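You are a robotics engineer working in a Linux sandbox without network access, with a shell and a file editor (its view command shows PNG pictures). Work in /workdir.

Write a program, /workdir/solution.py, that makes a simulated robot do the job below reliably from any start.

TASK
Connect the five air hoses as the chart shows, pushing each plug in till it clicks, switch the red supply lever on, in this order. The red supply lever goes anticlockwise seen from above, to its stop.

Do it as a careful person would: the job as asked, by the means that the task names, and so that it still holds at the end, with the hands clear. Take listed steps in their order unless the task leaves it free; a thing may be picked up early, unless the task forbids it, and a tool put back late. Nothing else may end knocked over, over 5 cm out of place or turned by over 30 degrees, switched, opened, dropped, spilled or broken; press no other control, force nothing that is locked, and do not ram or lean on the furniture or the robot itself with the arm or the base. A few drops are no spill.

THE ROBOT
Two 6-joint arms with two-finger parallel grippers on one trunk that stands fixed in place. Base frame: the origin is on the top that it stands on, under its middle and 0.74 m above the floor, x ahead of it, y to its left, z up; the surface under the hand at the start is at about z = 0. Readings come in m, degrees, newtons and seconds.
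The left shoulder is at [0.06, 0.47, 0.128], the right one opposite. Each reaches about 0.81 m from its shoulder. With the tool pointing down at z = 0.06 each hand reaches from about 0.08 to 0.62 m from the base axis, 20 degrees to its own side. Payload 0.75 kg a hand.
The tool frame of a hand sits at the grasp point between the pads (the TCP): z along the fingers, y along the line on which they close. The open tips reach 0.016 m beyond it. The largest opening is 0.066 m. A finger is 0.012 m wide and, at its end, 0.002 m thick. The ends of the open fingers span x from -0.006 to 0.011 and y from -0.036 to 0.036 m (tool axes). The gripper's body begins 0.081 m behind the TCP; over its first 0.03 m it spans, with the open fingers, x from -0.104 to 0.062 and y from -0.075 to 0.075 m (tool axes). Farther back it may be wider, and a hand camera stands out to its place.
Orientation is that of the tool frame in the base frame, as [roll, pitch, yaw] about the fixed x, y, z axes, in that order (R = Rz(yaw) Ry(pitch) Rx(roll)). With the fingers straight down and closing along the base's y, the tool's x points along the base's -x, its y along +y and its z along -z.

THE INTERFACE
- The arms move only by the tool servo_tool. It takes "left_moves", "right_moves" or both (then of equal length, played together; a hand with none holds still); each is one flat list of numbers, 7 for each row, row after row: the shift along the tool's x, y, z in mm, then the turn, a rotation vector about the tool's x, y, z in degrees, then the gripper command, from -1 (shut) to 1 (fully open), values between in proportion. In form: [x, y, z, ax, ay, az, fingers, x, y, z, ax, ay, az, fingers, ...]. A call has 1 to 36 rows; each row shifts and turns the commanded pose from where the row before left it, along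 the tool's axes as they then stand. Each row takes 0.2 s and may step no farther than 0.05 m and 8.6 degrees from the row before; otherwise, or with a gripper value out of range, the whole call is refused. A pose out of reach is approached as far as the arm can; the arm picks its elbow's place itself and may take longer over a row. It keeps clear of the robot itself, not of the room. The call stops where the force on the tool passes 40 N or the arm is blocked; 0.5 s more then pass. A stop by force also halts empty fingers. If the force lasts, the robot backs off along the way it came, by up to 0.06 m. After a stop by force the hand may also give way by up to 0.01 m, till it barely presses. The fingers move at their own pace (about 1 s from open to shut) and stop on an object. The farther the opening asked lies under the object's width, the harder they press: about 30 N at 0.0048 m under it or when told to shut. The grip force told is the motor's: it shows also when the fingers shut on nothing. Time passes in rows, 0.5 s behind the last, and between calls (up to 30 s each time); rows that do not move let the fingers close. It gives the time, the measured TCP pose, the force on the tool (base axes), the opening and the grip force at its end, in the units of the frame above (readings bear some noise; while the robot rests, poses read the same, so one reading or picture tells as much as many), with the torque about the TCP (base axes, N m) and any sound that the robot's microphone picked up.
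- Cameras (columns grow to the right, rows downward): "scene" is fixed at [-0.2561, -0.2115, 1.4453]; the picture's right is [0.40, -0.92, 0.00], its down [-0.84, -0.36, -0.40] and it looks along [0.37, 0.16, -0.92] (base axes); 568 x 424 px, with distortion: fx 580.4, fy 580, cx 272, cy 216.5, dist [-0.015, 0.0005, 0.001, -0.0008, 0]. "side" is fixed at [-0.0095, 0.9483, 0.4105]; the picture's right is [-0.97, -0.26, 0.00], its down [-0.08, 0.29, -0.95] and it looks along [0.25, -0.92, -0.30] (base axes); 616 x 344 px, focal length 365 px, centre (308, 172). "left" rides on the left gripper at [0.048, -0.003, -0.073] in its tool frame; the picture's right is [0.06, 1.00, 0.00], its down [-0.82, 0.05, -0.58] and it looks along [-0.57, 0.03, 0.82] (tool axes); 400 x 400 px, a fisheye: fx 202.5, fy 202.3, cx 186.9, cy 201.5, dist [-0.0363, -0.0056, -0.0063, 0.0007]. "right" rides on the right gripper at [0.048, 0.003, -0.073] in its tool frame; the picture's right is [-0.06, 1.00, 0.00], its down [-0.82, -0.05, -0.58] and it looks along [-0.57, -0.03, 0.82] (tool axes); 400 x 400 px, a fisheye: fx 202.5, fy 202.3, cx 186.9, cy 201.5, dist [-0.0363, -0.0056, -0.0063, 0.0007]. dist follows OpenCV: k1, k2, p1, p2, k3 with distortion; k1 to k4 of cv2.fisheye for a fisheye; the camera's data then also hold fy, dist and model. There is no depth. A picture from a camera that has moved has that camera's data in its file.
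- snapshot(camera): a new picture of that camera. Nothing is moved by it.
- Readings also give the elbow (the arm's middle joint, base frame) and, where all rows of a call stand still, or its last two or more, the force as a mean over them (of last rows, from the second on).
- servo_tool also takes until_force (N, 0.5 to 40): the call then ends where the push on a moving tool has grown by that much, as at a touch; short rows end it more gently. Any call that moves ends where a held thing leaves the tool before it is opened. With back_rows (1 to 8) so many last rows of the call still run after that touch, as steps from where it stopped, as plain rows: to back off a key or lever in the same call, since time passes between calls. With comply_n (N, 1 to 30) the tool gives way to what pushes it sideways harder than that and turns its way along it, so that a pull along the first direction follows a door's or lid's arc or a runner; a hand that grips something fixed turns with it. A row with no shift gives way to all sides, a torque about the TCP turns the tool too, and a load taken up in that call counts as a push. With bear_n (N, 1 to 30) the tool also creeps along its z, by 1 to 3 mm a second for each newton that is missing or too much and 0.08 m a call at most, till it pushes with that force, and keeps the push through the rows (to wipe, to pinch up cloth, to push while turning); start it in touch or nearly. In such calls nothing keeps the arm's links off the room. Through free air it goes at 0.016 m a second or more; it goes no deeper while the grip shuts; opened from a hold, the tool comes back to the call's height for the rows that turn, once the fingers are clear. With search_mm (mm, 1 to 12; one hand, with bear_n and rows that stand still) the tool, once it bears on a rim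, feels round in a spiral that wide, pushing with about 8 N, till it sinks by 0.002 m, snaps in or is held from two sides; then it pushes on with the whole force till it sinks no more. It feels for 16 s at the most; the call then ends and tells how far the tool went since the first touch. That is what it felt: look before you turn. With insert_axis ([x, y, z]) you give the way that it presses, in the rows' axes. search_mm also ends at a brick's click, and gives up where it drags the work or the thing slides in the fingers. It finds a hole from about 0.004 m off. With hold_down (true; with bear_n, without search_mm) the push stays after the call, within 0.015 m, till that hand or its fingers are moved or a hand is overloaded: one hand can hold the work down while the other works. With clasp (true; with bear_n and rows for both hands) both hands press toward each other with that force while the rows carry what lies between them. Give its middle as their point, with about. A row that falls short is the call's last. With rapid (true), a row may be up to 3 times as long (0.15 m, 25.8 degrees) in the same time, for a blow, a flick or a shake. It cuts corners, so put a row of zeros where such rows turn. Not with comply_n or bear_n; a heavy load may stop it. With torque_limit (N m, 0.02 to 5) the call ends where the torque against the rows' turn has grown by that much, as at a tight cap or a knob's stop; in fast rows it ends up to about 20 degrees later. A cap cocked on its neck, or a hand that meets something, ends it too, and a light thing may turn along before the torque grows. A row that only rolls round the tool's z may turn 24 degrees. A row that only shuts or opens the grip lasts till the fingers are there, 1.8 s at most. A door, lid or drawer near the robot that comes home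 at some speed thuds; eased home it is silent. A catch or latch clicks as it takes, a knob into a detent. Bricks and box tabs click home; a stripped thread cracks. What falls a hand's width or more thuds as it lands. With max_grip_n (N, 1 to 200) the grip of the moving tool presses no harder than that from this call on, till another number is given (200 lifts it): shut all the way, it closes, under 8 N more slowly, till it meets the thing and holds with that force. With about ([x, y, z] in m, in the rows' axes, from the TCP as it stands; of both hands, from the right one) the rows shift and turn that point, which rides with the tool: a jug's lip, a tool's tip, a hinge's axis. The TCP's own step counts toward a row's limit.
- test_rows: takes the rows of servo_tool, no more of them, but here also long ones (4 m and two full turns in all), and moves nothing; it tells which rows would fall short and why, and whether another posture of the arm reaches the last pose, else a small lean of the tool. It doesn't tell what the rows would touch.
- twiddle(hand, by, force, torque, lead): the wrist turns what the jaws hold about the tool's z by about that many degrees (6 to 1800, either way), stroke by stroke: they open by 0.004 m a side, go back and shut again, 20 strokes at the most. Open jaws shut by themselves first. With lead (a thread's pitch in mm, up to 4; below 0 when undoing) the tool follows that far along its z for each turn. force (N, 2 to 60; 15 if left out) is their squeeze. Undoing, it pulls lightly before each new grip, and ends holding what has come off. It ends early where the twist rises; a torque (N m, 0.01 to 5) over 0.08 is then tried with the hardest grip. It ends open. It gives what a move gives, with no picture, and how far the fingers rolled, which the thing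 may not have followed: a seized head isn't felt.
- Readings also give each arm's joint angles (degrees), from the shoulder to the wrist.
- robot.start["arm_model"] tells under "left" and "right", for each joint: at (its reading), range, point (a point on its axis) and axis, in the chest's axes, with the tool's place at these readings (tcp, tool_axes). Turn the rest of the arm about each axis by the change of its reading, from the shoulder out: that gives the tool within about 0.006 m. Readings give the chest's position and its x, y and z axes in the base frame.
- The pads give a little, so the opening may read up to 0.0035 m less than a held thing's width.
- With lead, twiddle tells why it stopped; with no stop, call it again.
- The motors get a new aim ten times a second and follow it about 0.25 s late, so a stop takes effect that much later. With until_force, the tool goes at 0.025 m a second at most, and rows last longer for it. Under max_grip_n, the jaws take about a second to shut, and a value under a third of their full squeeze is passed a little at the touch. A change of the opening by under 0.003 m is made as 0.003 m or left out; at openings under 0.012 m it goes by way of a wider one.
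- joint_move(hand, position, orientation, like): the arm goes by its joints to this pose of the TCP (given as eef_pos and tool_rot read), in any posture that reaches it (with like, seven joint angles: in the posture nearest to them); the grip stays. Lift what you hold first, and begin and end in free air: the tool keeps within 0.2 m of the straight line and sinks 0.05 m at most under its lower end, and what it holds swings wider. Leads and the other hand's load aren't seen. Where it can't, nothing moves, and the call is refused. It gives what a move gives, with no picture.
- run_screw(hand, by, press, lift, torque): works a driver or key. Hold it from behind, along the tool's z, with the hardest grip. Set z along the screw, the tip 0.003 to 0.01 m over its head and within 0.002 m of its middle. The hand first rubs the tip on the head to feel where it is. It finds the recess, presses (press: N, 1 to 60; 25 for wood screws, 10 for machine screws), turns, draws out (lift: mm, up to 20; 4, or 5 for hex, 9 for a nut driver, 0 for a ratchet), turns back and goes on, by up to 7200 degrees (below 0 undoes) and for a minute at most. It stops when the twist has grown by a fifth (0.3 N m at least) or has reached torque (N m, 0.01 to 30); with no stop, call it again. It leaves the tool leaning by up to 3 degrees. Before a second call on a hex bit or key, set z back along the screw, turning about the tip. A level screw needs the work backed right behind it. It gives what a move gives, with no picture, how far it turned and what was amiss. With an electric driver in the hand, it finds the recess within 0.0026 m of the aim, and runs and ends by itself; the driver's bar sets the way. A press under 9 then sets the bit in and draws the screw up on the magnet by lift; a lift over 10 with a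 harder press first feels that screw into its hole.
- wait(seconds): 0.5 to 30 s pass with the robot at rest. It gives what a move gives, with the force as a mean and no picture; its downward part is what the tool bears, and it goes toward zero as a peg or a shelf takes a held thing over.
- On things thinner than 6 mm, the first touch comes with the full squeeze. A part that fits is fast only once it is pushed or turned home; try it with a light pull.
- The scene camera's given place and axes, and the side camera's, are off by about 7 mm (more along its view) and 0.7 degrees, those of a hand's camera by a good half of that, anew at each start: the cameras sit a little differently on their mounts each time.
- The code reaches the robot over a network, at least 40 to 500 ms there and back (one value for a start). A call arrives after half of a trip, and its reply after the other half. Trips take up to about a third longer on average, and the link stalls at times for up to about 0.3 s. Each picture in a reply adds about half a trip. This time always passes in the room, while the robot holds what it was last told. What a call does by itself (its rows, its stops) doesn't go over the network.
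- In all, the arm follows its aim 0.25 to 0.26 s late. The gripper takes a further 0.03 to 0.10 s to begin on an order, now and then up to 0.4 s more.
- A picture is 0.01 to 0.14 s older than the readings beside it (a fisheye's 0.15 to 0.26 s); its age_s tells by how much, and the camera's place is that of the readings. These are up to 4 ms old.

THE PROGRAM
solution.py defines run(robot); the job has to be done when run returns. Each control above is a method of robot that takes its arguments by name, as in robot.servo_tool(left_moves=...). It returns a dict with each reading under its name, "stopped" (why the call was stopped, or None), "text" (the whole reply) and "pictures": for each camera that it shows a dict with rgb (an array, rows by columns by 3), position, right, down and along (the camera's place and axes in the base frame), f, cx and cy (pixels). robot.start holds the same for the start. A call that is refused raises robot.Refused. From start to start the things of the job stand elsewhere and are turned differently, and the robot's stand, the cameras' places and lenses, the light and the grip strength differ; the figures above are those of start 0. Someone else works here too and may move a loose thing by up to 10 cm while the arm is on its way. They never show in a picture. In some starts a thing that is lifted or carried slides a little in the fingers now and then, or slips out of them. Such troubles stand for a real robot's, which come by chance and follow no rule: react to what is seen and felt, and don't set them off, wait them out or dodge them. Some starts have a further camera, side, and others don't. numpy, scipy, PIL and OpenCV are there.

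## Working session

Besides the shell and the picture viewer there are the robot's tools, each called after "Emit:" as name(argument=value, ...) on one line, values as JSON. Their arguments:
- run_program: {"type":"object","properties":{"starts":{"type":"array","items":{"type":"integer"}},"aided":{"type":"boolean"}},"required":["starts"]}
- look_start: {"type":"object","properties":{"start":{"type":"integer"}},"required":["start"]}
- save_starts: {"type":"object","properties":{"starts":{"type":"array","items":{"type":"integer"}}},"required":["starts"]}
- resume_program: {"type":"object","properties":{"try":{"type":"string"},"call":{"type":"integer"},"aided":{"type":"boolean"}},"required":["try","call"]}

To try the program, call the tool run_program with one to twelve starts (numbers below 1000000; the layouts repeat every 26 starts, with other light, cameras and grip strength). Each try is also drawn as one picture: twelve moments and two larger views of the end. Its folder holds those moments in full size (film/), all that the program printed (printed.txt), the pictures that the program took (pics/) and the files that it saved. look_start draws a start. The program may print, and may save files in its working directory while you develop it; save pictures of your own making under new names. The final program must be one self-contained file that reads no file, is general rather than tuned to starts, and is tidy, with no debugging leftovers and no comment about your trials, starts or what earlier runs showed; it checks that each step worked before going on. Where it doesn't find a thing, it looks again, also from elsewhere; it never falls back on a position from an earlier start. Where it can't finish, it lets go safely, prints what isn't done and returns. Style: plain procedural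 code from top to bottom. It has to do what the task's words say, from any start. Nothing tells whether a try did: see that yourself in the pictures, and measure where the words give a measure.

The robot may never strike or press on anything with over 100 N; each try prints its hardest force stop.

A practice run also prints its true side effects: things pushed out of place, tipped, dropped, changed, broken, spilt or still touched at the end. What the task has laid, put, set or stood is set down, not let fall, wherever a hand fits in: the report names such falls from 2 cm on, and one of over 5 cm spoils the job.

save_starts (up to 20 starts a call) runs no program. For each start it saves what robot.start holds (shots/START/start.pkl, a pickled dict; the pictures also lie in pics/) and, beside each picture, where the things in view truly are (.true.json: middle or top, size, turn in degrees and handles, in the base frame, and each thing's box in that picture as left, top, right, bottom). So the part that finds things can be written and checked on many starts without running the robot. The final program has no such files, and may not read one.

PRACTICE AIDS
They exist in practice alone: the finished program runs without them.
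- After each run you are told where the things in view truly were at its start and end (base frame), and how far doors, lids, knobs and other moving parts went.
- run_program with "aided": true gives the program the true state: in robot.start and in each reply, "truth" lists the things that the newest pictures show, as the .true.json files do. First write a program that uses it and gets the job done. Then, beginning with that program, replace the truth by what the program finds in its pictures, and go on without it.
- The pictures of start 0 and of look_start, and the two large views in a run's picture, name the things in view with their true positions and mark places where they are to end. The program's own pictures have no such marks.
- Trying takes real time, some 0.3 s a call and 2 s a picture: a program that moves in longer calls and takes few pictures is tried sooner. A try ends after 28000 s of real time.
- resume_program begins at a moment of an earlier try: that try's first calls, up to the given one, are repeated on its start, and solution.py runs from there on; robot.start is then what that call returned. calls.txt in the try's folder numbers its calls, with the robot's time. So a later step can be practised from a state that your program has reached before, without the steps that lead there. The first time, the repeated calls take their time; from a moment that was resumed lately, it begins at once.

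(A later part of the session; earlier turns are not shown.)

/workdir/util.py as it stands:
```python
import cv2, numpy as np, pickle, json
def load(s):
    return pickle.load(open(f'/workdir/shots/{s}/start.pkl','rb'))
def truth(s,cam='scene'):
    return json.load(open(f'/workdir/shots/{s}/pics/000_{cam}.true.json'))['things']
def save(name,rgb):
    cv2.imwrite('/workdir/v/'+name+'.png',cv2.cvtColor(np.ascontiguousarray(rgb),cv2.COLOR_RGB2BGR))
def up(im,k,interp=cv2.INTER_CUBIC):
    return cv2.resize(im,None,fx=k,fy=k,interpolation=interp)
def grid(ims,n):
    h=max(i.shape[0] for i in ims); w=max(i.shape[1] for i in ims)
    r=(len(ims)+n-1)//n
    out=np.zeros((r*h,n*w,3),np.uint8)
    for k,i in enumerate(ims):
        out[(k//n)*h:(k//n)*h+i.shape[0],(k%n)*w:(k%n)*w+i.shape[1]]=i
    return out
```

View /workdir/v/g0.png

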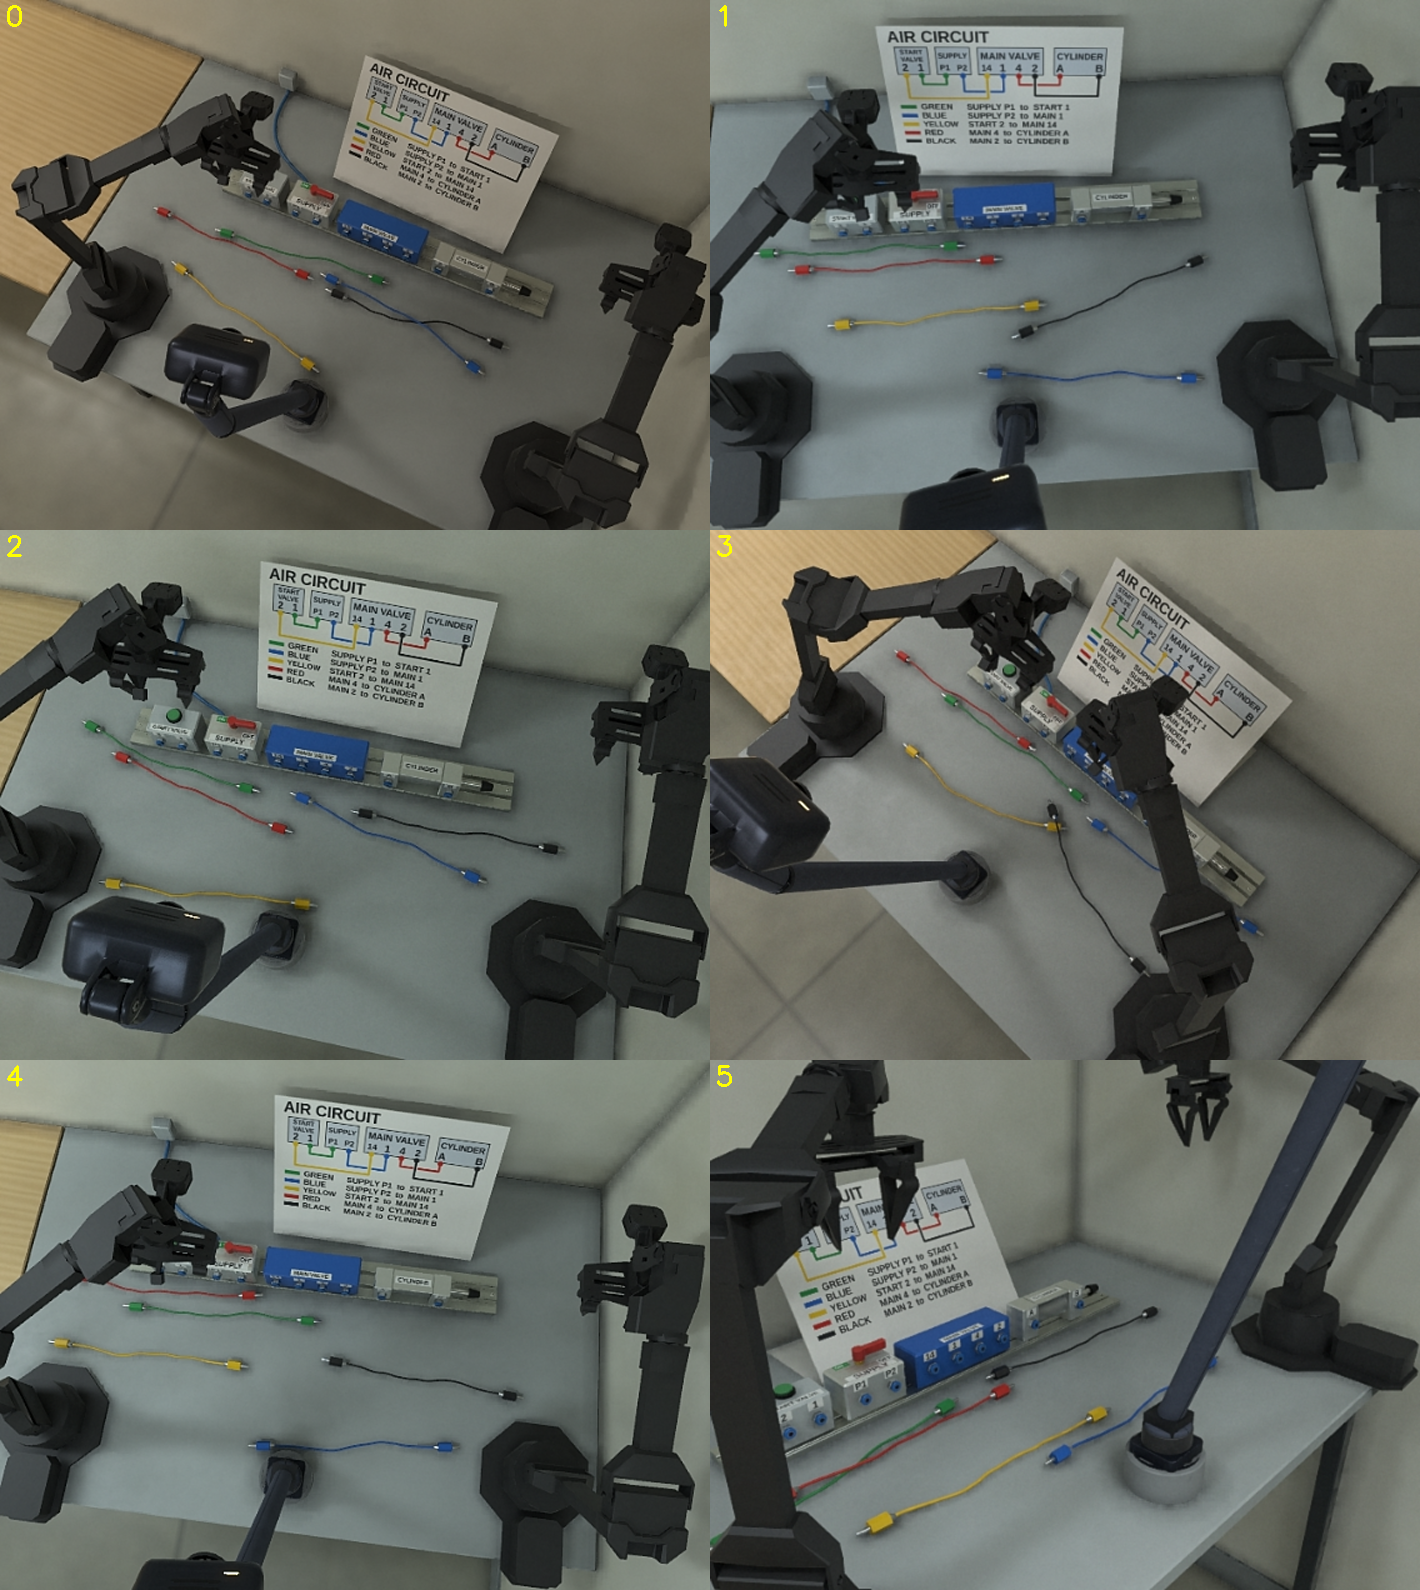

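View /workdir/v/g1.png

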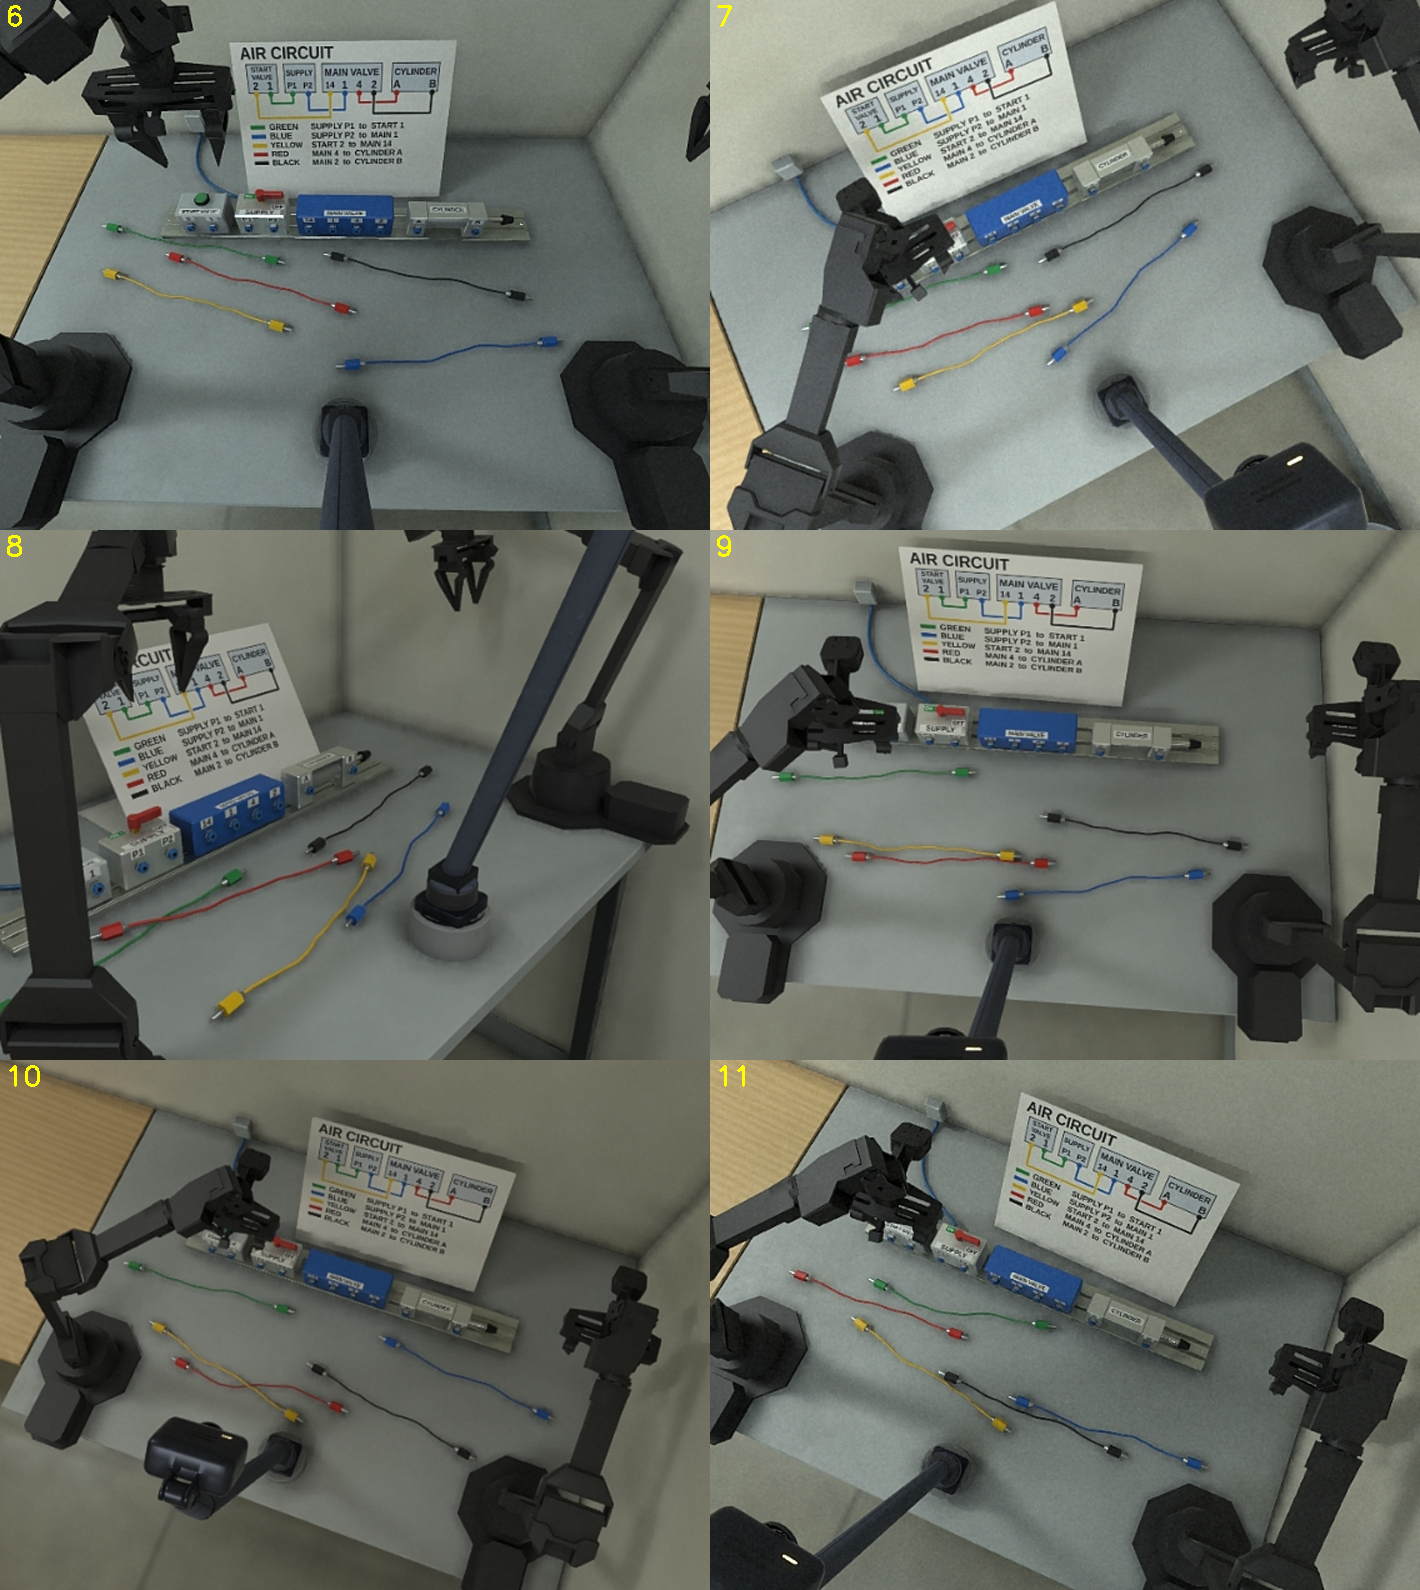

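```bash
cd /workdir; python3 -c "
from util import *
ims=[]
for s in range(12,26):
    im=load(s)['pictures']['scene']['rgb'].copy()
    im=up(im,0.9,cv2.INTER_AREA)
    cv2.putText(im,str(s),(5,25),0,0.9,(255,255,0),2)
    ims.append(im)
save('g2',grid(ims,3))
for s in range(26):
    t=truth(s)
    L=[x for x in t if 'lever' in x['name']]
    out=''
    for c in ['green','blue','yellow','red','black']:
        out+=' %s '%c[:3]+' '.join('(%.2f,%.2f,%.0f)'%(x['centre'][0],x['centre'][1],x['centre'][2]*1000) for x in t if x['name']==c+' hose plug')
    if L:
        l=L[0]; d=np.array(l['handles'][0])-l['pivot']
        print(s,l['pivot'],round(np.degrees(np.arctan2(d[1],d[0]))+90),out)
    else: print(s,None,out)
print(set(x['name'] for s in range(26) for c in ['scene','left','right','side'] for x in truth(s,c)))
"
```

```text
0 [0.419, 0.169, 0.09] 0  gre (0.28,0.33,8) (0.32,-0.03,8) blu (0.28,0.07,8) (0.21,-0.29,8) yel (0.17,0.38,8) (0.08,0.02,8) red (0.27,0.48,8) (0.26,0.12,8) bla (0.25,0.05,8) (0.28,-0.32,8)
1 [0.419, 0.169, 0.09] 0  gre (0.35,0.47,8) (0.35,0.10,8) blu (0.10,0.05,8) (0.07,-0.32,8) yel (0.20,0.32,8) (0.22,-0.04,8) red (0.32,0.40,8) (0.31,0.04,8) bla (0.17,-0.01,8) (0.29,-0.36,8)
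2 [0.369, 0.169, 0.09] 0  gre (0.35,0.48,8) (0.27,0.12,8) blu (0.28,0.03,8) (0.18,-0.33,8) yel (0.04,0.33,8) (0.07,-0.04,8) red (0.29,0.40,8) (0.21,0.04,8) bla (0.27,-0.10,8) (0.27,-0.47,8)
3 [0.369, 0.119, 0.09] 0  gre (0.25,0.32,8) (0.28,-0.05,8) blu (0.26,-0.11,8) (0.31,-0.47,8) yel (0.11,0.29,8) (0.20,-0.06,8) red (0.26,0.48,8) (0.29,0.11,8) bla (0.22,-0.02,9) (0.11,-0.36,8)
4 [0.419, 0.169, 0.09] 0  gre (0.30,0.36,8) (0.31,-0.00,8) blu (0.05,0.06,8) (0.10,-0.30,8) yel (0.20,0.49,8) (0.20,0.13,8) red (0.35,0.49,8) (0.35,0.12,8) bla (0.24,-0.06,8) (0.21,-0.42,8)
5 [0.419, 0.169, 0.09] 0  gre (0.28,0.45,8) (0.32,0.09,8) blu (0.12,0.07,8) (0.12,-0.30,8) yel (0.18,0.31,8) (0.15,-0.05,8) red (0.30,0.37,8) (0.30,0.00,8) bla (0.34,-0.02,8) (0.31,-0.39,8)
6 [0.419, 0.169, 0.09] 0  gre (0.40,0.50,8) (0.32,0.14,8) blu (0.11,-0.01,8) (0.16,-0.37,8) yel (0.29,0.47,8) (0.18,0.12,8) red (0.33,0.35,8) (0.22,0.00,8) bla (0.33,0.03,8) (0.25,-0.33,8)
7 [0.419, 0.169, 0.09] 0  gre (0.39,0.45,8) (0.33,0.09,8) blu (0.13,0.07,8) (0.23,-0.28,8) yel (0.21,0.34,8) (0.19,-0.03,8) red (0.29,0.41,8) (0.22,0.05,8) bla (0.30,-0.01,8) (0.32,-0.37,8)
8 [0.419, 0.169, 0.09] 0  gre (0.29,0.45,8) (0.31,0.09,8) blu (0.11,0.06,8) (0.20,-0.30,8) yel (0.11,0.28,8) (0.19,-0.07,8) red (0.33,0.29,8) (0.22,-0.06,8) bla (0.28,-0.05,8) (0.32,-0.41,8)
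9 [0.419, 0.169, 0.09] 0  gre (0.29,0.49,8) (0.33,0.12,8) blu (0.09,0.02,8) (0.15,-0.34,8) yel (0.17,0.38,8) (0.17,0.02,8) red (0.14,0.32,8) (0.15,-0.05,8) bla (0.24,-0.05,8) (0.21,-0.41,8)
10 [0.419, 0.169, 0.09] 0  gre (0.29,0.48,8) (0.31,0.11,8) blu (0.32,-0.12,8) (0.27,-0.48,8) yel (0.18,0.36,8) (0.09,0.01,8) red (0.12,0.28,8) (0.14,-0.07,8) bla (0.20,0.01,8) (0.14,-0.35,8)
11 [0.419, 0.169, 0.09] 0  gre (0.28,0.30,8) (0.34,-0.05,8) blu (0.18,-0.07,8) (0.20,-0.43,8) yel (0.19,0.30,8) (0.12,-0.06,8) red (0.23,0.47,8) (0.25,0.10,8) bla (0.17,0.08,8) (0.16,-0.28,8)
12 [0.319, 0.169, 0.09] 0  gre (0.23,0.41,8) (0.20,0.05,8) blu (0.18,-0.12,8) (0.18,-0.49,8) yel (0.24,0.53,8) (0.16,0.17,8) red (0.01,0.31,8) (0.07,-0.05,8) bla (0.13,0.01,8) (0.12,-0.35,8)
13 [0.419, 0.169, 0.09] 0  gre (0.36,0.49,8) (0.35,0.12,8) blu (0.09,0.06,8) (0.13,-0.30,8) yel (0.11,0.28,8) (0.14,-0.09,8) red (0.31,0.43,8) (0.21,0.08,8) bla (0.29,-0.09,8) (0.35,-0.45,8)
14 [0.419, 0.169, 0.09] 0  gre (0.30,0.41,8) (0.29,0.04,8) blu (0.31,-0.08,8) (0.20,-0.43,8) yel (0.16,0.31,8) (0.18,-0.06,8) red (0.26,0.42,8) (0.23,0.05,8) bla (0.19,0.01,8) (0.27,-0.35,8)
15 [0.419, 0.169, 0.09] 0  gre (0.32,0.45,8) (0.34,0.09,8) blu (0.14,0.05,8) (0.10,-0.32,8) yel (0.18,0.42,8) (0.19,0.06,8) red (0.24,0.41,8) (0.29,0.05,8) bla (0.34,-0.05,8) (0.29,-0.41,8)
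16 [0.419, 0.169, 0.09] 0  gre (0.27,0.34,8) (0.27,-0.02,8) blu (0.18,0.02,8) (0.09,-0.33,8) yel (0.14,0.31,8) (0.10,-0.06,8) red (0.23,0.44,8) (0.24,0.07,8) bla (0.31,0.07,8) (0.33,-0.29,8)
17 [0.419, 0.169, 0.09] 0  gre (0.33,0.33,8) (0.32,-0.04,8) blu (0.09,0.09,8) (0.15,-0.28,8) yel (0.25,0.48,8) (0.35,0.13,8) red (0.22,0.34,8) (0.14,-0.01,8) bla (0.23,-0.02,8) (0.28,-0.38,8)
18 [0.419, 0.119, 0.09] 0  gre (0.30,0.35,8) (0.32,-0.02,8) blu (0.22,-0.19,8) (0.33,-0.54,8) yel (0.13,0.27,8) (0.21,-0.08,8) red (0.21,0.29,8) (0.14,-0.06,8) bla (0.26,-0.02,8) (0.30,-0.38,8)
19 [0.419, 0.169, 0.09] 0  gre (0.29,0.40,8) (0.33,0.03,8) blu (0.25,-0.11,8) (0.23,-0.48,8) yel (0.27,0.48,8) (0.17,0.13,8) red (0.20,0.41,8) (0.24,0.05,8) bla (0.17,-0.07,8) (0.28,-0.41,8)
20 [0.419, 0.119, 0.09] 0  gre (0.31,0.42,8) (0.30,0.06,8) blu (0.15,-0.12,8) (0.22,-0.48,8) yel (0.18,0.36,8) (0.15,-0.01,8) red (0.25,0.40,8) (0.23,0.04,8) bla (0.28,-0.12,8) (0.31,-0.48,8)
21 [0.419, 0.169, 0.09] 0  gre (0.26,0.28,8) (0.15,-0.07,8) blu (0.13,0.04,8) (0.11,-0.33,8) yel (0.24,0.48,8) (0.34,0.13,8) red (0.18,0.43,8) (0.24,0.07,8) bla (0.22,-0.00,8) (0.33,-0.35,8)
22 [0.419, 0.169, 0.09] 0  gre (0.31,0.43,8) (0.33,0.07,8) blu (0.12,-0.05,8) (0.20,-0.41,8) yel (0.16,0.37,8) (0.28,0.02,8) red (0.33,0.34,8) (0.21,-0.00,8) bla (0.34,-0.04,8) (0.27,-0.40,8)
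23 [0.419, 0.169, 0.09] 0  gre (0.31,0.36,8) (0.30,-0.01,8) blu (0.10,0.07,8) (0.03,-0.29,8) yel (0.20,0.46,8) (0.17,0.10,8) red (0.33,0.53,8) (0.33,0.16,8) bla (0.30,-0.07,8) (0.28,-0.44,8)
24 [0.369, 0.169, 0.09] 0  gre (0.26,0.34,8) (0.27,-0.03,8) blu (0.10,0.08,8) (0.04,-0.29,8) yel (0.21,0.33,8) (0.17,-0.04,8) red (0.21,0.47,8) (0.20,0.10,8) bla (0.23,-0.04,8) (0.27,-0.41,8)
25 [0.419, 0.169, 0.09] 0  gre (0.40,0.46,8) (0.31,0.10,8) blu (0.30,-0.09,8) (0.19,-0.44,8) yel (0.19,0.48,8) (0.20,0.11,8) red (0.24,0.44,8) (0.24,0.08,8) bla (0.12,0.02,8) (0.23,-0.33,8)
{'red supply lever', 'blue air hose', 'yellow hose plug', 'green hose plug', 'green air hose', 'red air hose', 'black air hose', 'yellow air hose', 'red hose plug', 'black hose plug', 'blue hose plug'}
```

View /workdir/v/g2.png

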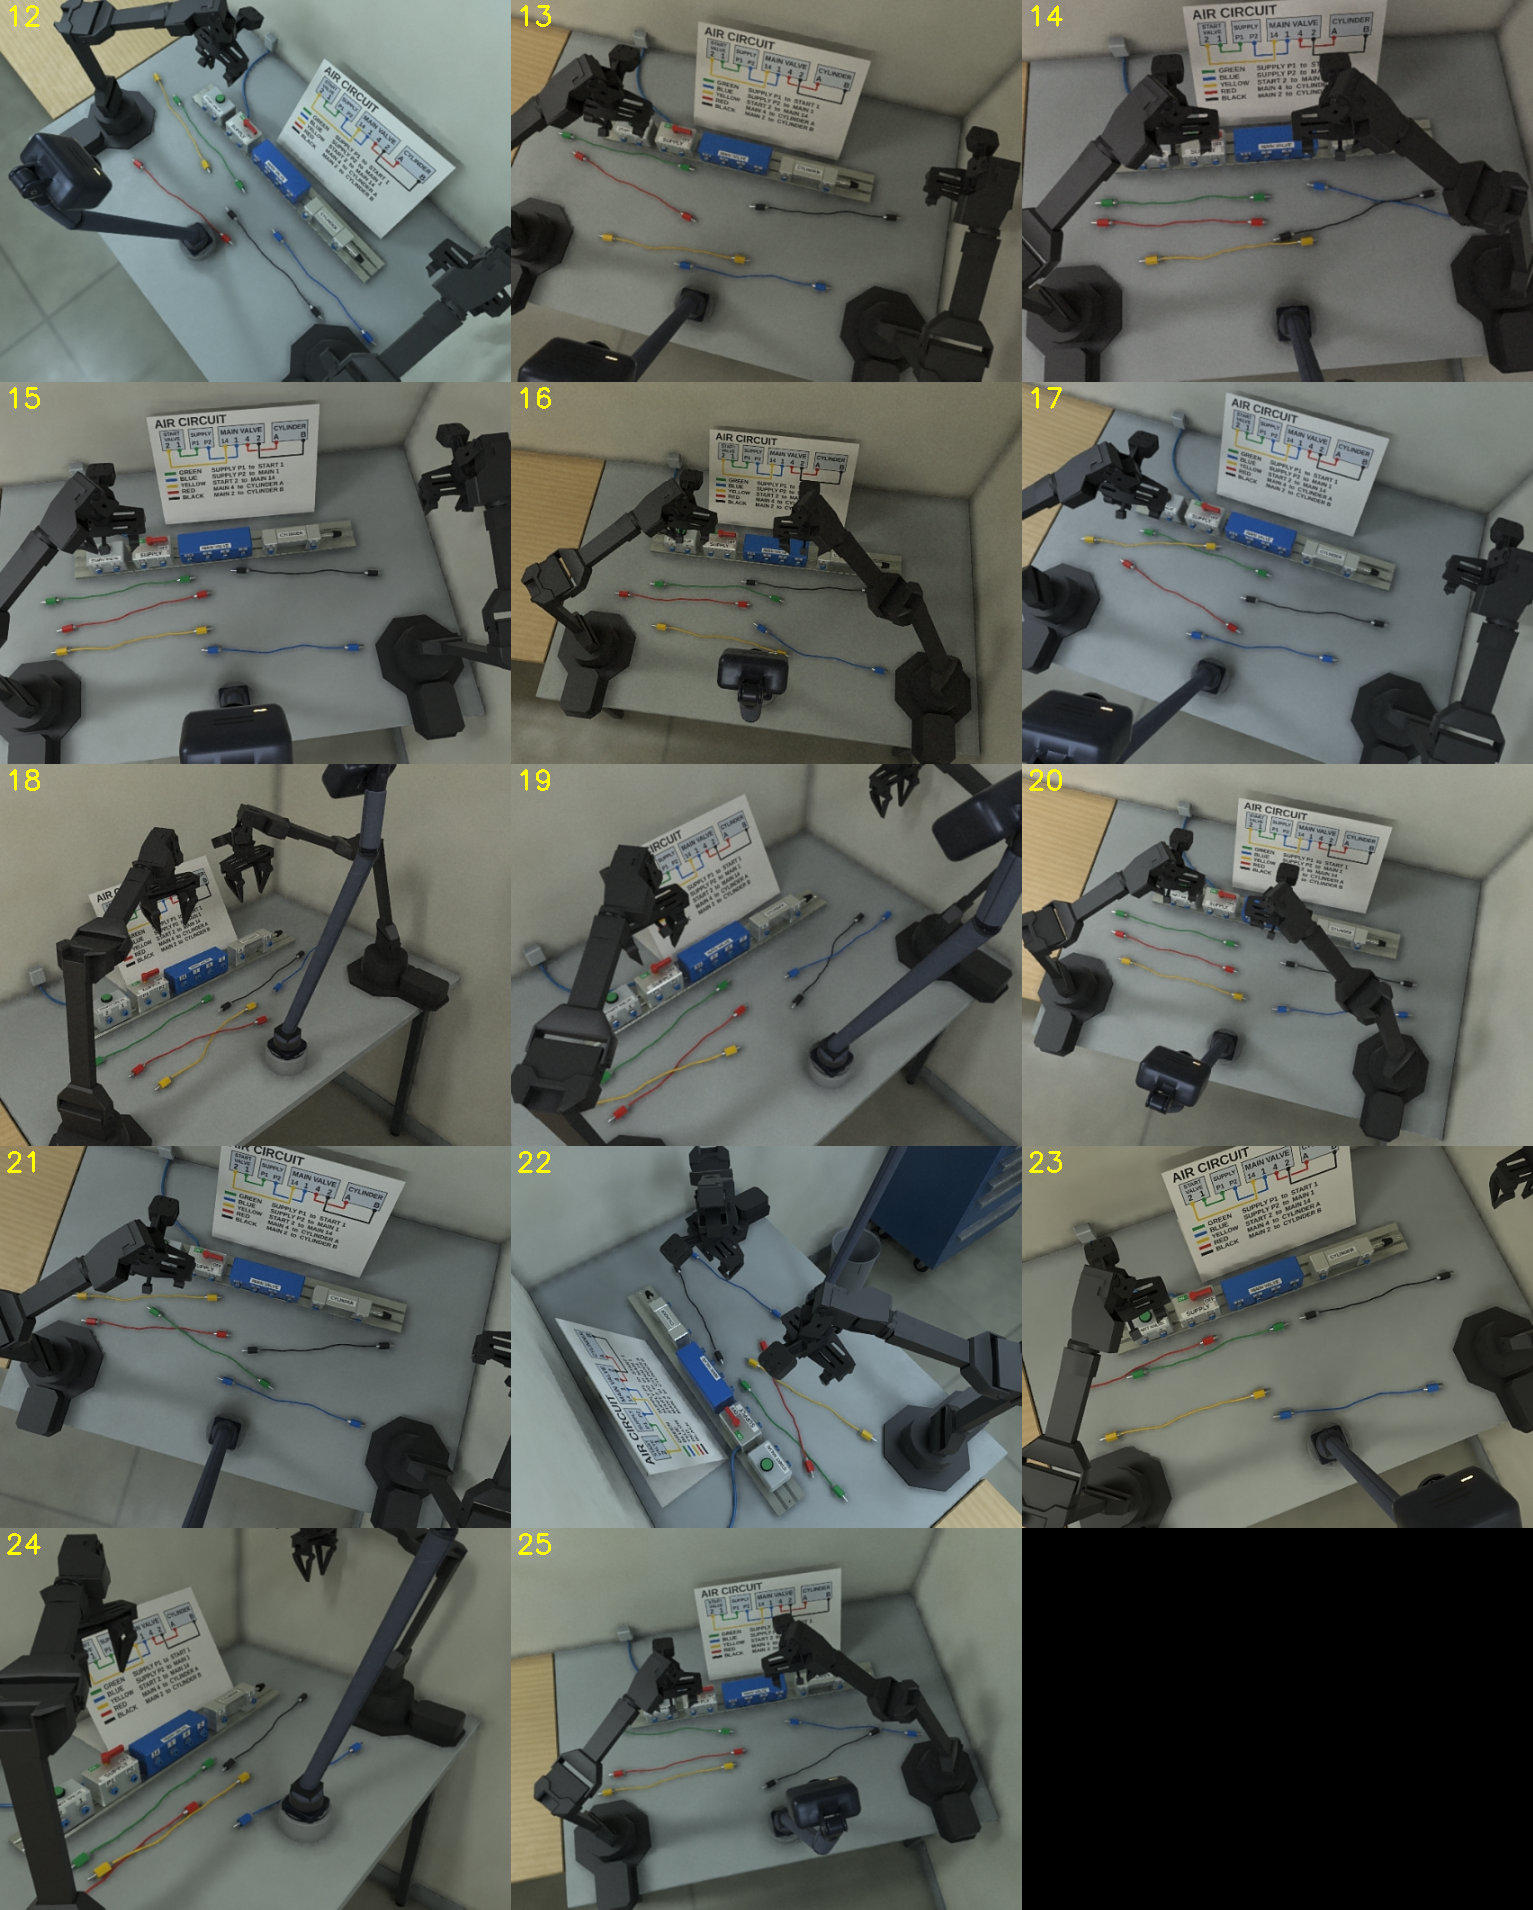

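```bash
cd /workdir; cat > solution.py <<'E'
import numpy as np, time, pickle
from scipy.spatial.transform import Rotation as Rot
def pose(r,h):
    return np.array(r[h+'_eef_pos']), Rot.from_euler('xyz',r[h+'_tool_rot'],degrees=True).as_matrix()
def down(yaw=0,pitch=0):
    return Rot.from_euler('z',yaw,degrees=True).as_matrix()@Rot.from_euler('y',-pitch,degrees=True).as_matrix()@np.diag([-1.,1,-1])
def rows(p0,R0,p1,R1,g,step=0.03,turn=7):
    rv=Rot.from_matrix(R0.T@R1).as_rotvec()
    n=max(1,int(np.ceil(max(np.linalg.norm(p1-p0)/step,np.degrees(np.linalg.norm(rv))/turn))))
    out=[];R=R0
    for i in range(n):
        out+=list(R.T@(p1-p0)/n*1000)+list(np.degrees(rv)/n)+[g]
        R=R@Rot.from_rotvec(rv/n).as_matrix()
    return [float(x) for x in out]
def run(robot):
    r=robot.start
    print([k for k in dir(robot) if not k.startswith('_')])
    log=[]
    def show(r,tag):
        print(tag,r.get('time'),r.get('left_eef_pos'),r.get('left_tool_rot'),r.get('left_ft_force'),r.get('left_gripper_width'),r.get('stopped'),list(r.get('pictures',{})),round(time.time()-t0,1))
        log.append((tag,r))
    t0=time.time()
    h='left'
    p,R=pose(r,h)
    r=robot.servo_tool(left_moves=[0,0,0,0,0,0,1]); show(r,'zero'); print(r['text']); print(r.keys())
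    r=robot.servo_tool(left_moves=[0,0,0,0,0,0,1]); show(r,'zero')
    p1,R1=np.array([0.30,0.22,0.10]),down()
    r=robot.servo_tool(left_moves=rows(p,R,p1,R1,1)); show(r,'mv')
    r=robot.wait(seconds=1); show(r,'wait')
    r=robot.servo_tool(left_moves=[0,0,0,0,0,0,1]); show(r,'zero')
    p,R=p1,R1
    p1=np.array([0.31,0.22,0.05])
    r=robot.servo_tool(left_moves=rows(p,R,p1,R1,1)); show(r,'mv'); p=p1
    for i in range(5):
        r=robot.servo_tool(left_moves=[0,1,0,0,0,0,1]); show(r,'y+1')
    for i in range(5):
        r=robot.servo_tool(left_moves=[0,-1,0,0,0,0,1]); show(r,'y-1')
    for i in range(4):
        r=robot.servo_tool(left_moves=[0,0,-1.5,0,0,0,1]); show(r,'z+1.5')
    r=robot.snapshot(camera='left'); show(r,'snap'); print(r['text'])
    print(robot.test_rows(left_moves=[0,-400,0,0,0,0,1])['text'])
    r=robot.joint_move(hand='left',position=[0.30,0.08,0.08],orientation=[180,0,180]); show(r,'jm'); print(r['text'])
    r=robot.servo_tool(left_moves=[0,0,0,0,0,0,-1]); show(r,'shut')
    r=robot.servo_tool(left_moves=[0,0,0,0,0,0,-0.5]); show(r,'half')
    pickle.dump(log,open('log.pkl','wb'))
E
```

```text
(no output)
```

Emit:
run_program(starts=[1], aided=true)

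```text
start 1: the program ran to its end; ended at 25 s after 25 calls; force stops 0; side effects: none; picture: runs/003_start1/film.png
truly, at the start (base frame, m): green air hose middle [0.351, 0.288, 0.003]; green hose plug middle [0.354, 0.471, 0.008], turned 94.0 degrees; green hose plug middle [0.347, 0.105, 0.008], turned 37.0 degrees; blue air hose middle [0.082, -0.136, 0.003]; blue hose plug middle [0.098, 0.047, 0.008], turned 62.0 degrees; blue hose plug middle [0.066, -0.318, 0.008], turned 32.0 degrees; yellow air hose middle [0.212, 0.14, 0.003]; yellow hose plug middle [0.205, 0.323, 0.008], turned 49.0 degrees; yellow hose plug middle [0.219, -0.043, 0.008], turned 62.0 degrees; red air hose middle [0.315, 0.219, 0.003]; red hose plug middle [0.316, 0.402, 0.008], turned 59.0 degrees; red hose plug middle [0.314, 0.036, 0.008], turned 44.0 degrees; black air hose middle [0.228, -0.188, 0.003]; black hose plug middle [0.167, -0.015, 0.008], turned 114.0 degrees; black hose plug middle [0.289, -0.36, 0.008], turned 57.0 degrees; red supply lever middle [0.419, 0.155, 0.09], turned to 0.0 degrees (shut 0.0, open 90.0)
truly, at the end (base frame, m): green air hose middle [0.351, 0.288, 0.003]; green hose plug middle [0.354, 0.471, 0.008], turned 94.0 degrees; green hose plug middle [0.347, 0.105, 0.008], turned 37.0 degrees; blue air hose middle [0.082, -0.136, 0.003]; blue hose plug middle [0.098, 0.047, 0.008], turned 62.0 degrees; blue hose plug middle [0.066, -0.318, 0.008], turned 32.0 degrees; yellow air hose middle [0.212, 0.14, 0.003]; yellow hose plug middle [0.205, 0.323, 0.008], turned 49.0 degrees; yellow hose plug middle [0.219, -0.043, 0.008], turned 62.0 degrees; red air hose middle [0.315, 0.219, 0.003]; red hose plug middle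 [0.316, 0.402, 0.008], turned 59.0 degrees; red hose plug middle [0.314, 0.036, 0.008], turned 44.0 degrees; black air hose middle [0.228, -0.188, 0.003]; black hose plug middle [0.167, -0.015, 0.008], turned 114.0 degrees; black hose plug middle [0.289, -0.36, 0.008], turned 57.0 degrees; red supply lever middle [0.419, 0.155, 0.09], turned to 0.0 degrees (shut 0.0, open 90.0)
truly, parts that move: red supply lever turns from 0 (shut) to 90 (open) degrees: 0 at the start, 0 to 0 on the way, 0 at the end
2, -1.0, 3.6] 0.066 None [] 6.9
y+1 8.5 [0.3104, 0.2187, 0.0524] [-179.7, 0.3, 180.0] [0.1, -0.6, 3.1] 0.066 None [] 7.6
y+1 9.4 [0.3094, 0.2203, 0.0511] [-179.9, 0.1, -180.0] [1.7, -1.5, 2.6] 0.066 None [] 8.4
y+1 10.3 [0.3097, 0.2211, 0.0512] [-179.9, 0.1, -180.0] [0.9, -1.4, 0.9] 0.066 None [] 9.1
y+1 11.2 [0.3097, 0.2214, 0.051] [-179.9, 0.1, -180.0] [1.9, -2.6, 0.7] 0.066 None [] 9.7
y+1 12.0 [0.3092, 0.2232, 0.05] [179.9, -0.1, -180.0] [3.2, -3.1, 1.0] 0.066 None [] 10.8
y-1 12.9 [0.3092, 0.2232, 0.0499] [179.9, -0.1, -180.0] [0.4, -1.2, 0.7] 0.066 None [] 11.5
y-1 13.8 [0.3092, 0.2232, 0.0499] [179.9, -0.1, -180.0] [-0.8, 1.8, 0.1] 0.066 None [] 12.3
y-1 14.7 [0.3093, 0.2232, 0.05] [179.9, -0.1, -179.9] [-2.7, 2.8, -0.5] 0.066 None [] 13.0
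y-1 15.6 [0.3093, 0.2231, 0.0501] [-180.0, -0.1, -179.9] [-3.4, 3.8, -0.9] 0.066 None [] 13.8
y-1 16.5 [0.3096, 0.2223, 0.0505] [-180.0, 0.0, -179.9] [-3.6, 4.0, -1.0] 0.066 None [] 14.4
z+1.5 17.3 [0.3096, 0.2223, 0.0508] [-180.0, 0.0, -179.9] [-4.3, 3.7, -1.5] 0.066 None [] 15.6
z+1.5 18.2 [0.3092, 0.2224, 0.0515] [179.8, -0.2, -179.9] [-2.5, 3.2, -2.1] 0.066 None [] 16.2
z+1.5 19.1 [0.3093, 0.2217, 0.0522] [179.8, -0.2, -179.9] [-1.8, 3.1, -2.1] 0.066 None [] 16.9
z+1.5 20.0 [0.3092, 0.2216, 0.0529] [179.7, -0.3, -179.9] [-1.1, 2.3, -2.7] 0.066 None [] 17.8
snap None None None None None None ['left'] 18.8
taken
left hand would fall short: row 1 (row 1: the arm is stretched; short by 0.118 m and 0.0 degrees; no clear posture reaches the last pose from here)
jm 21.9 [0.2981, 0.0838, 0.0738] [179.4, -0.4, 180.0] [-3.8, 7.0, 0.2] 0.066 None [] 20.9
time: 21.9
left_eef_pos: [0.2981, 0.0838, 0.0738]
left_tool_rot: [179.4, -0.4, 180.0]
left_ft_force: [-3.8, 7.0, 0.2]
left_torque: [-0.14, -0.1, -0.02]
left_gripper_width: 0.066
left_gripper_force: 0.1
left_joint angles: [58.3, 23.7, 0.0, 86.8, 0.1, 70.2, 58.3]
left_elbow: [0.152, 0.321, 0.3789]
right_eef_pos: [0.3004, -0.4706, 0.3254]
right_tool_rot: [-179.8, -0.7, -179.9]
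right_ft_force: [-0.5, 0.4, 0.2]
right_torque: [0.04, -0.06, -0.03]
right_gripper_width: 0.066
right_gripper_force: 0.1
right_joint angles: [0.0, -19.0, 0.0, 90.8, -0.2, 109.0, -0.1]
right_elbow: [0.0179, -0.47, 0.4309]
chest position: [-0.0001, 0.0, 0.128]
chest axes: [[1.0, 0.0, 0.0], [0.0, 1.0, 0.0], [0.0, 0.0, 1.0]]
shut 23.5 [0.2982, 0.0834, 0.0743] [179.1, -0.6, -180.0] [-3.1, 5.4, 1.0] 0.0 None [] 23.1
half 25.1 [0.2978, 0.0832, 0.0742] [179.1, -0.7, -180.0] [-0.5, 0.2, 0.4] 0.016 None [] 24.2
```

```bash
cd /workdir; ls runs runs/003_start1 runs/003_start1/pics; head -45 runs/003_start1/printed.txt | cut -c1-400; head -5 runs/003_start1/calls.txt | cut -c1-300
```

```text
runs:
003_start1

runs/003_start1:
calls.txt
film
film.png
log.pkl
pics
printed.txt
solution.py

runs/003_start1/pics:
000_left.json
000_left.png
000_right.json
000_right.png
000_scene.json
000_scene.png
000_side.json
000_side.png
024_left.json
024_left.png
['Refused', 'start']
zero 0.8 [0.3066, 0.1775, 0.3163] [179.5, -0.5, 179.8] [-0.9, 1.4, 0.0] 0.066 None [] 0.6
time: 0.8
left_eef_pos: [0.3066, 0.1775, 0.3163]
left_tool_rot: [179.5, -0.5, 179.8]
left_ft_force: [-0.9, 1.4, 0.0]
left_mean force: [0.41, -0.83, 0.89]
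left_torque: [0.01, 0.08, -0.02]
left_gripper_width: 0.066
left_gripper_force: 0.1
left_joint angles: [49.9, 8.2, 0.0, 62.4, 0.1, 110.1, 49.7]
left_elbow: [0.1259, 0.392, 0.416]
right_eef_pos: [0.3005, -0.4705, 0.3254]
right_tool_rot: [-179.9, -0.6, -179.9]
right_ft_force: [-1.7, -0.6, -0.7]
right_mean force: [-1.76, -0.04, -1.46]
right_torque: [0.06, -0.17, 0.03]
right_gripper_width: 0.066
right_gripper_force: 0.1
right_joint angles: [0.0, -19.1, 0.0, 90.9, -0.1, 108.9, -0.1]
right_elbow: [0.0179, -0.47, 0.4309]
left joints allow a turn about the tool's z of: [220.0, -120.0]
chest position: [-0.0001, 0.0, 0.128]
chest axes: [[1.0, 0.0, 0.0], [0.0, 1.0, 0.0], [0.0, 0.0, 1.0]]
dict_keys(['stopped', 'text', 'time', 'left_eef_pos', 'left_tool_rot', 'left_ft_force', 'left_mean force', 'left_torque', 'left_gripper_width', 'left_gripper_force', 'left_joint angles', 'left_elbow', 'right_eef_pos', 'right_tool_rot', 'right_ft_force', 'right_mean force', 'right_torque', 'right_gripper_width', 'right_gripper_force', 'right_joint angles', 'right_elbow', "left joints allow a turn a
zero 1.7 [0.3067, 0.1775, 0.3163] [179.5, -0.4, 179.9] [-0.6, 0.4, -0.7] 0.066 None [] 1.3
mv 4.0 [0.3007, 0.2185, 0.1031] [-179.7, 0.3, -179.9] [-0.9, -0.2, 3.1] 0.066 None [] 3.2
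wait 5.7 [0.3002, 0.219, 0.1015] [-179.7, 0.3, -179.9] [0.3, -0.4, 2.8] 0.066 None [] 4.7
zero 6.5 [0.3002, 0.2191, 0.1014] [-179.7, 0.3, -179.9] [0.0, -0.9, 3.1] 0.066 None [] 6.1
mv 7.6 [0.3098, 0.2177, 0.0535] [-179.7, 0.3, 180.0] [0.2, -1.0, 3.6] 0.066 None [] 6.9
y+1 8.5 [0.3104, 0.2187, 0.0524] [-179.7, 0.3, 180.0] [0.1, -0.6, 3.1] 0.066 None [] 7.6
y+1 9.4 [0.3094, 0.2203, 0.0511] [-179.9, 0.1, -180.0] [1.7, -1.5, 2.6] 0.066 None [] 8.4
y+1 10.3 [0.3097, 0.2211, 0.0512] [-179.9, 0.1, -180.0] [0.9, -1.4, 0.9] 0.066 None [] 9.1
y+1 11.2 [0.3097, 0.2214, 0.051] [-179.9, 0.1, -180.0] [1.9, -2.6, 0.7] 0.066 None [] 9.7
y+1 12.0 [0.3092, 0.2232, 0.05] [179.9, -0.1, -180.0] [3.2, -3.1, 1.0] 0.066 None [] 10.8
y-1 12.9 [0.3092, 0.2232, 0.0499] [179.9, -0.1, -180.0] [0.4, -1.2, 0.7] 0.066 None [] 11.5
y-1 13.8 [0.3092, 0.2232, 0.0499] [179.9, -0.1, -180.0] [-0.8, 1.8, 0.1] 0.066 None [] 12.3
y-1 14.7 [0.3093, 0.2232, 0.05] [179.9, -0.1, -179.9] [-2.7, 2.8, -0.5] 0.066 None [] 13.0
y-1 15.6 [0.3093, 0.2231, 0.0501] [-180.0, -0.1, -179.9] [-3.4, 3.8, -0.9] 0.066 None [] 13.8
y-1 16.5 [0.3096, 0.2223, 0.0505] [-180.0, 0.0, -179.9] [-3.6, 4.0, -1.0] 0.066 None [] 14.4
z+1.5 17.3 [0.3096, 0.2223, 0.0508] [-180.0, 0.0, -179.9] [-4.3, 3.7, -1.5] 0.066 None [] 15.6
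z+1.5 18.2 [0.3092, 0.2224, 0.0515] [179.8, -0.2, -179.9] [-2.5, 3.2, -2.1] 0.066 None [] 16.2
z+1.5 19.1 [0.3093, 0.2217, 0.0522] [179.8, -0.2, -179.9] [-1.8, 3.1, -2.1] 0.066 None [] 16.9
z+1.5 20.0 [0.3092, 0.2216, 0.0529] [179.7, -0.3, -179.9] [-1.1, 2.3, -2.7] 0.066 None [] 17.8
snap None None None None None None ['left'] 18.8
1 0.8 s servo_tool
2 1.7 s servo_tool
3 4.0 s servo_tool
4 5.7 s wait
5 6.5 s servo_tool
```

```bash
cd /workdir; cat >> util.py <<'E'
def rd(p):
    return cv2.cvtColor(cv2.imread(p),cv2.COLOR_BGR2RGB)
E
python3 -c "
from util import *
save('a',up(rd('runs/003_start1/pics/024_left.png'),3))
import pickle
L=pickle.load(open('runs/003_start1/log.pkl','rb'))
print([ (t,list(r.keys())) for t,r in L if t=='snap'])
print([ r['truth'] for t,r in L if t=='snap'][0][:2])
"
```

```text
[('snap', ['stopped', 'text', 'taken', 'truth', 'pictures'])]
[{'name': 'green air hose', 'centre': [0.351, 0.288, 0.003], 'corners': [[0.354, 0.444, 0.008], [0.348, 0.132, 0.008], [0.348, 0.132, 0.008], [0.354, 0.444, 0.008]], 'top_z': 0.008}, {'name': 'green hose plug', 'centre': [0.354, 0.471, 0.008], 'size': [0.016, 0.018, 0.042], 'yaw': 94.0, 'tilt': 90, 'foot_top_z': [0.0, 0.016]}]
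```

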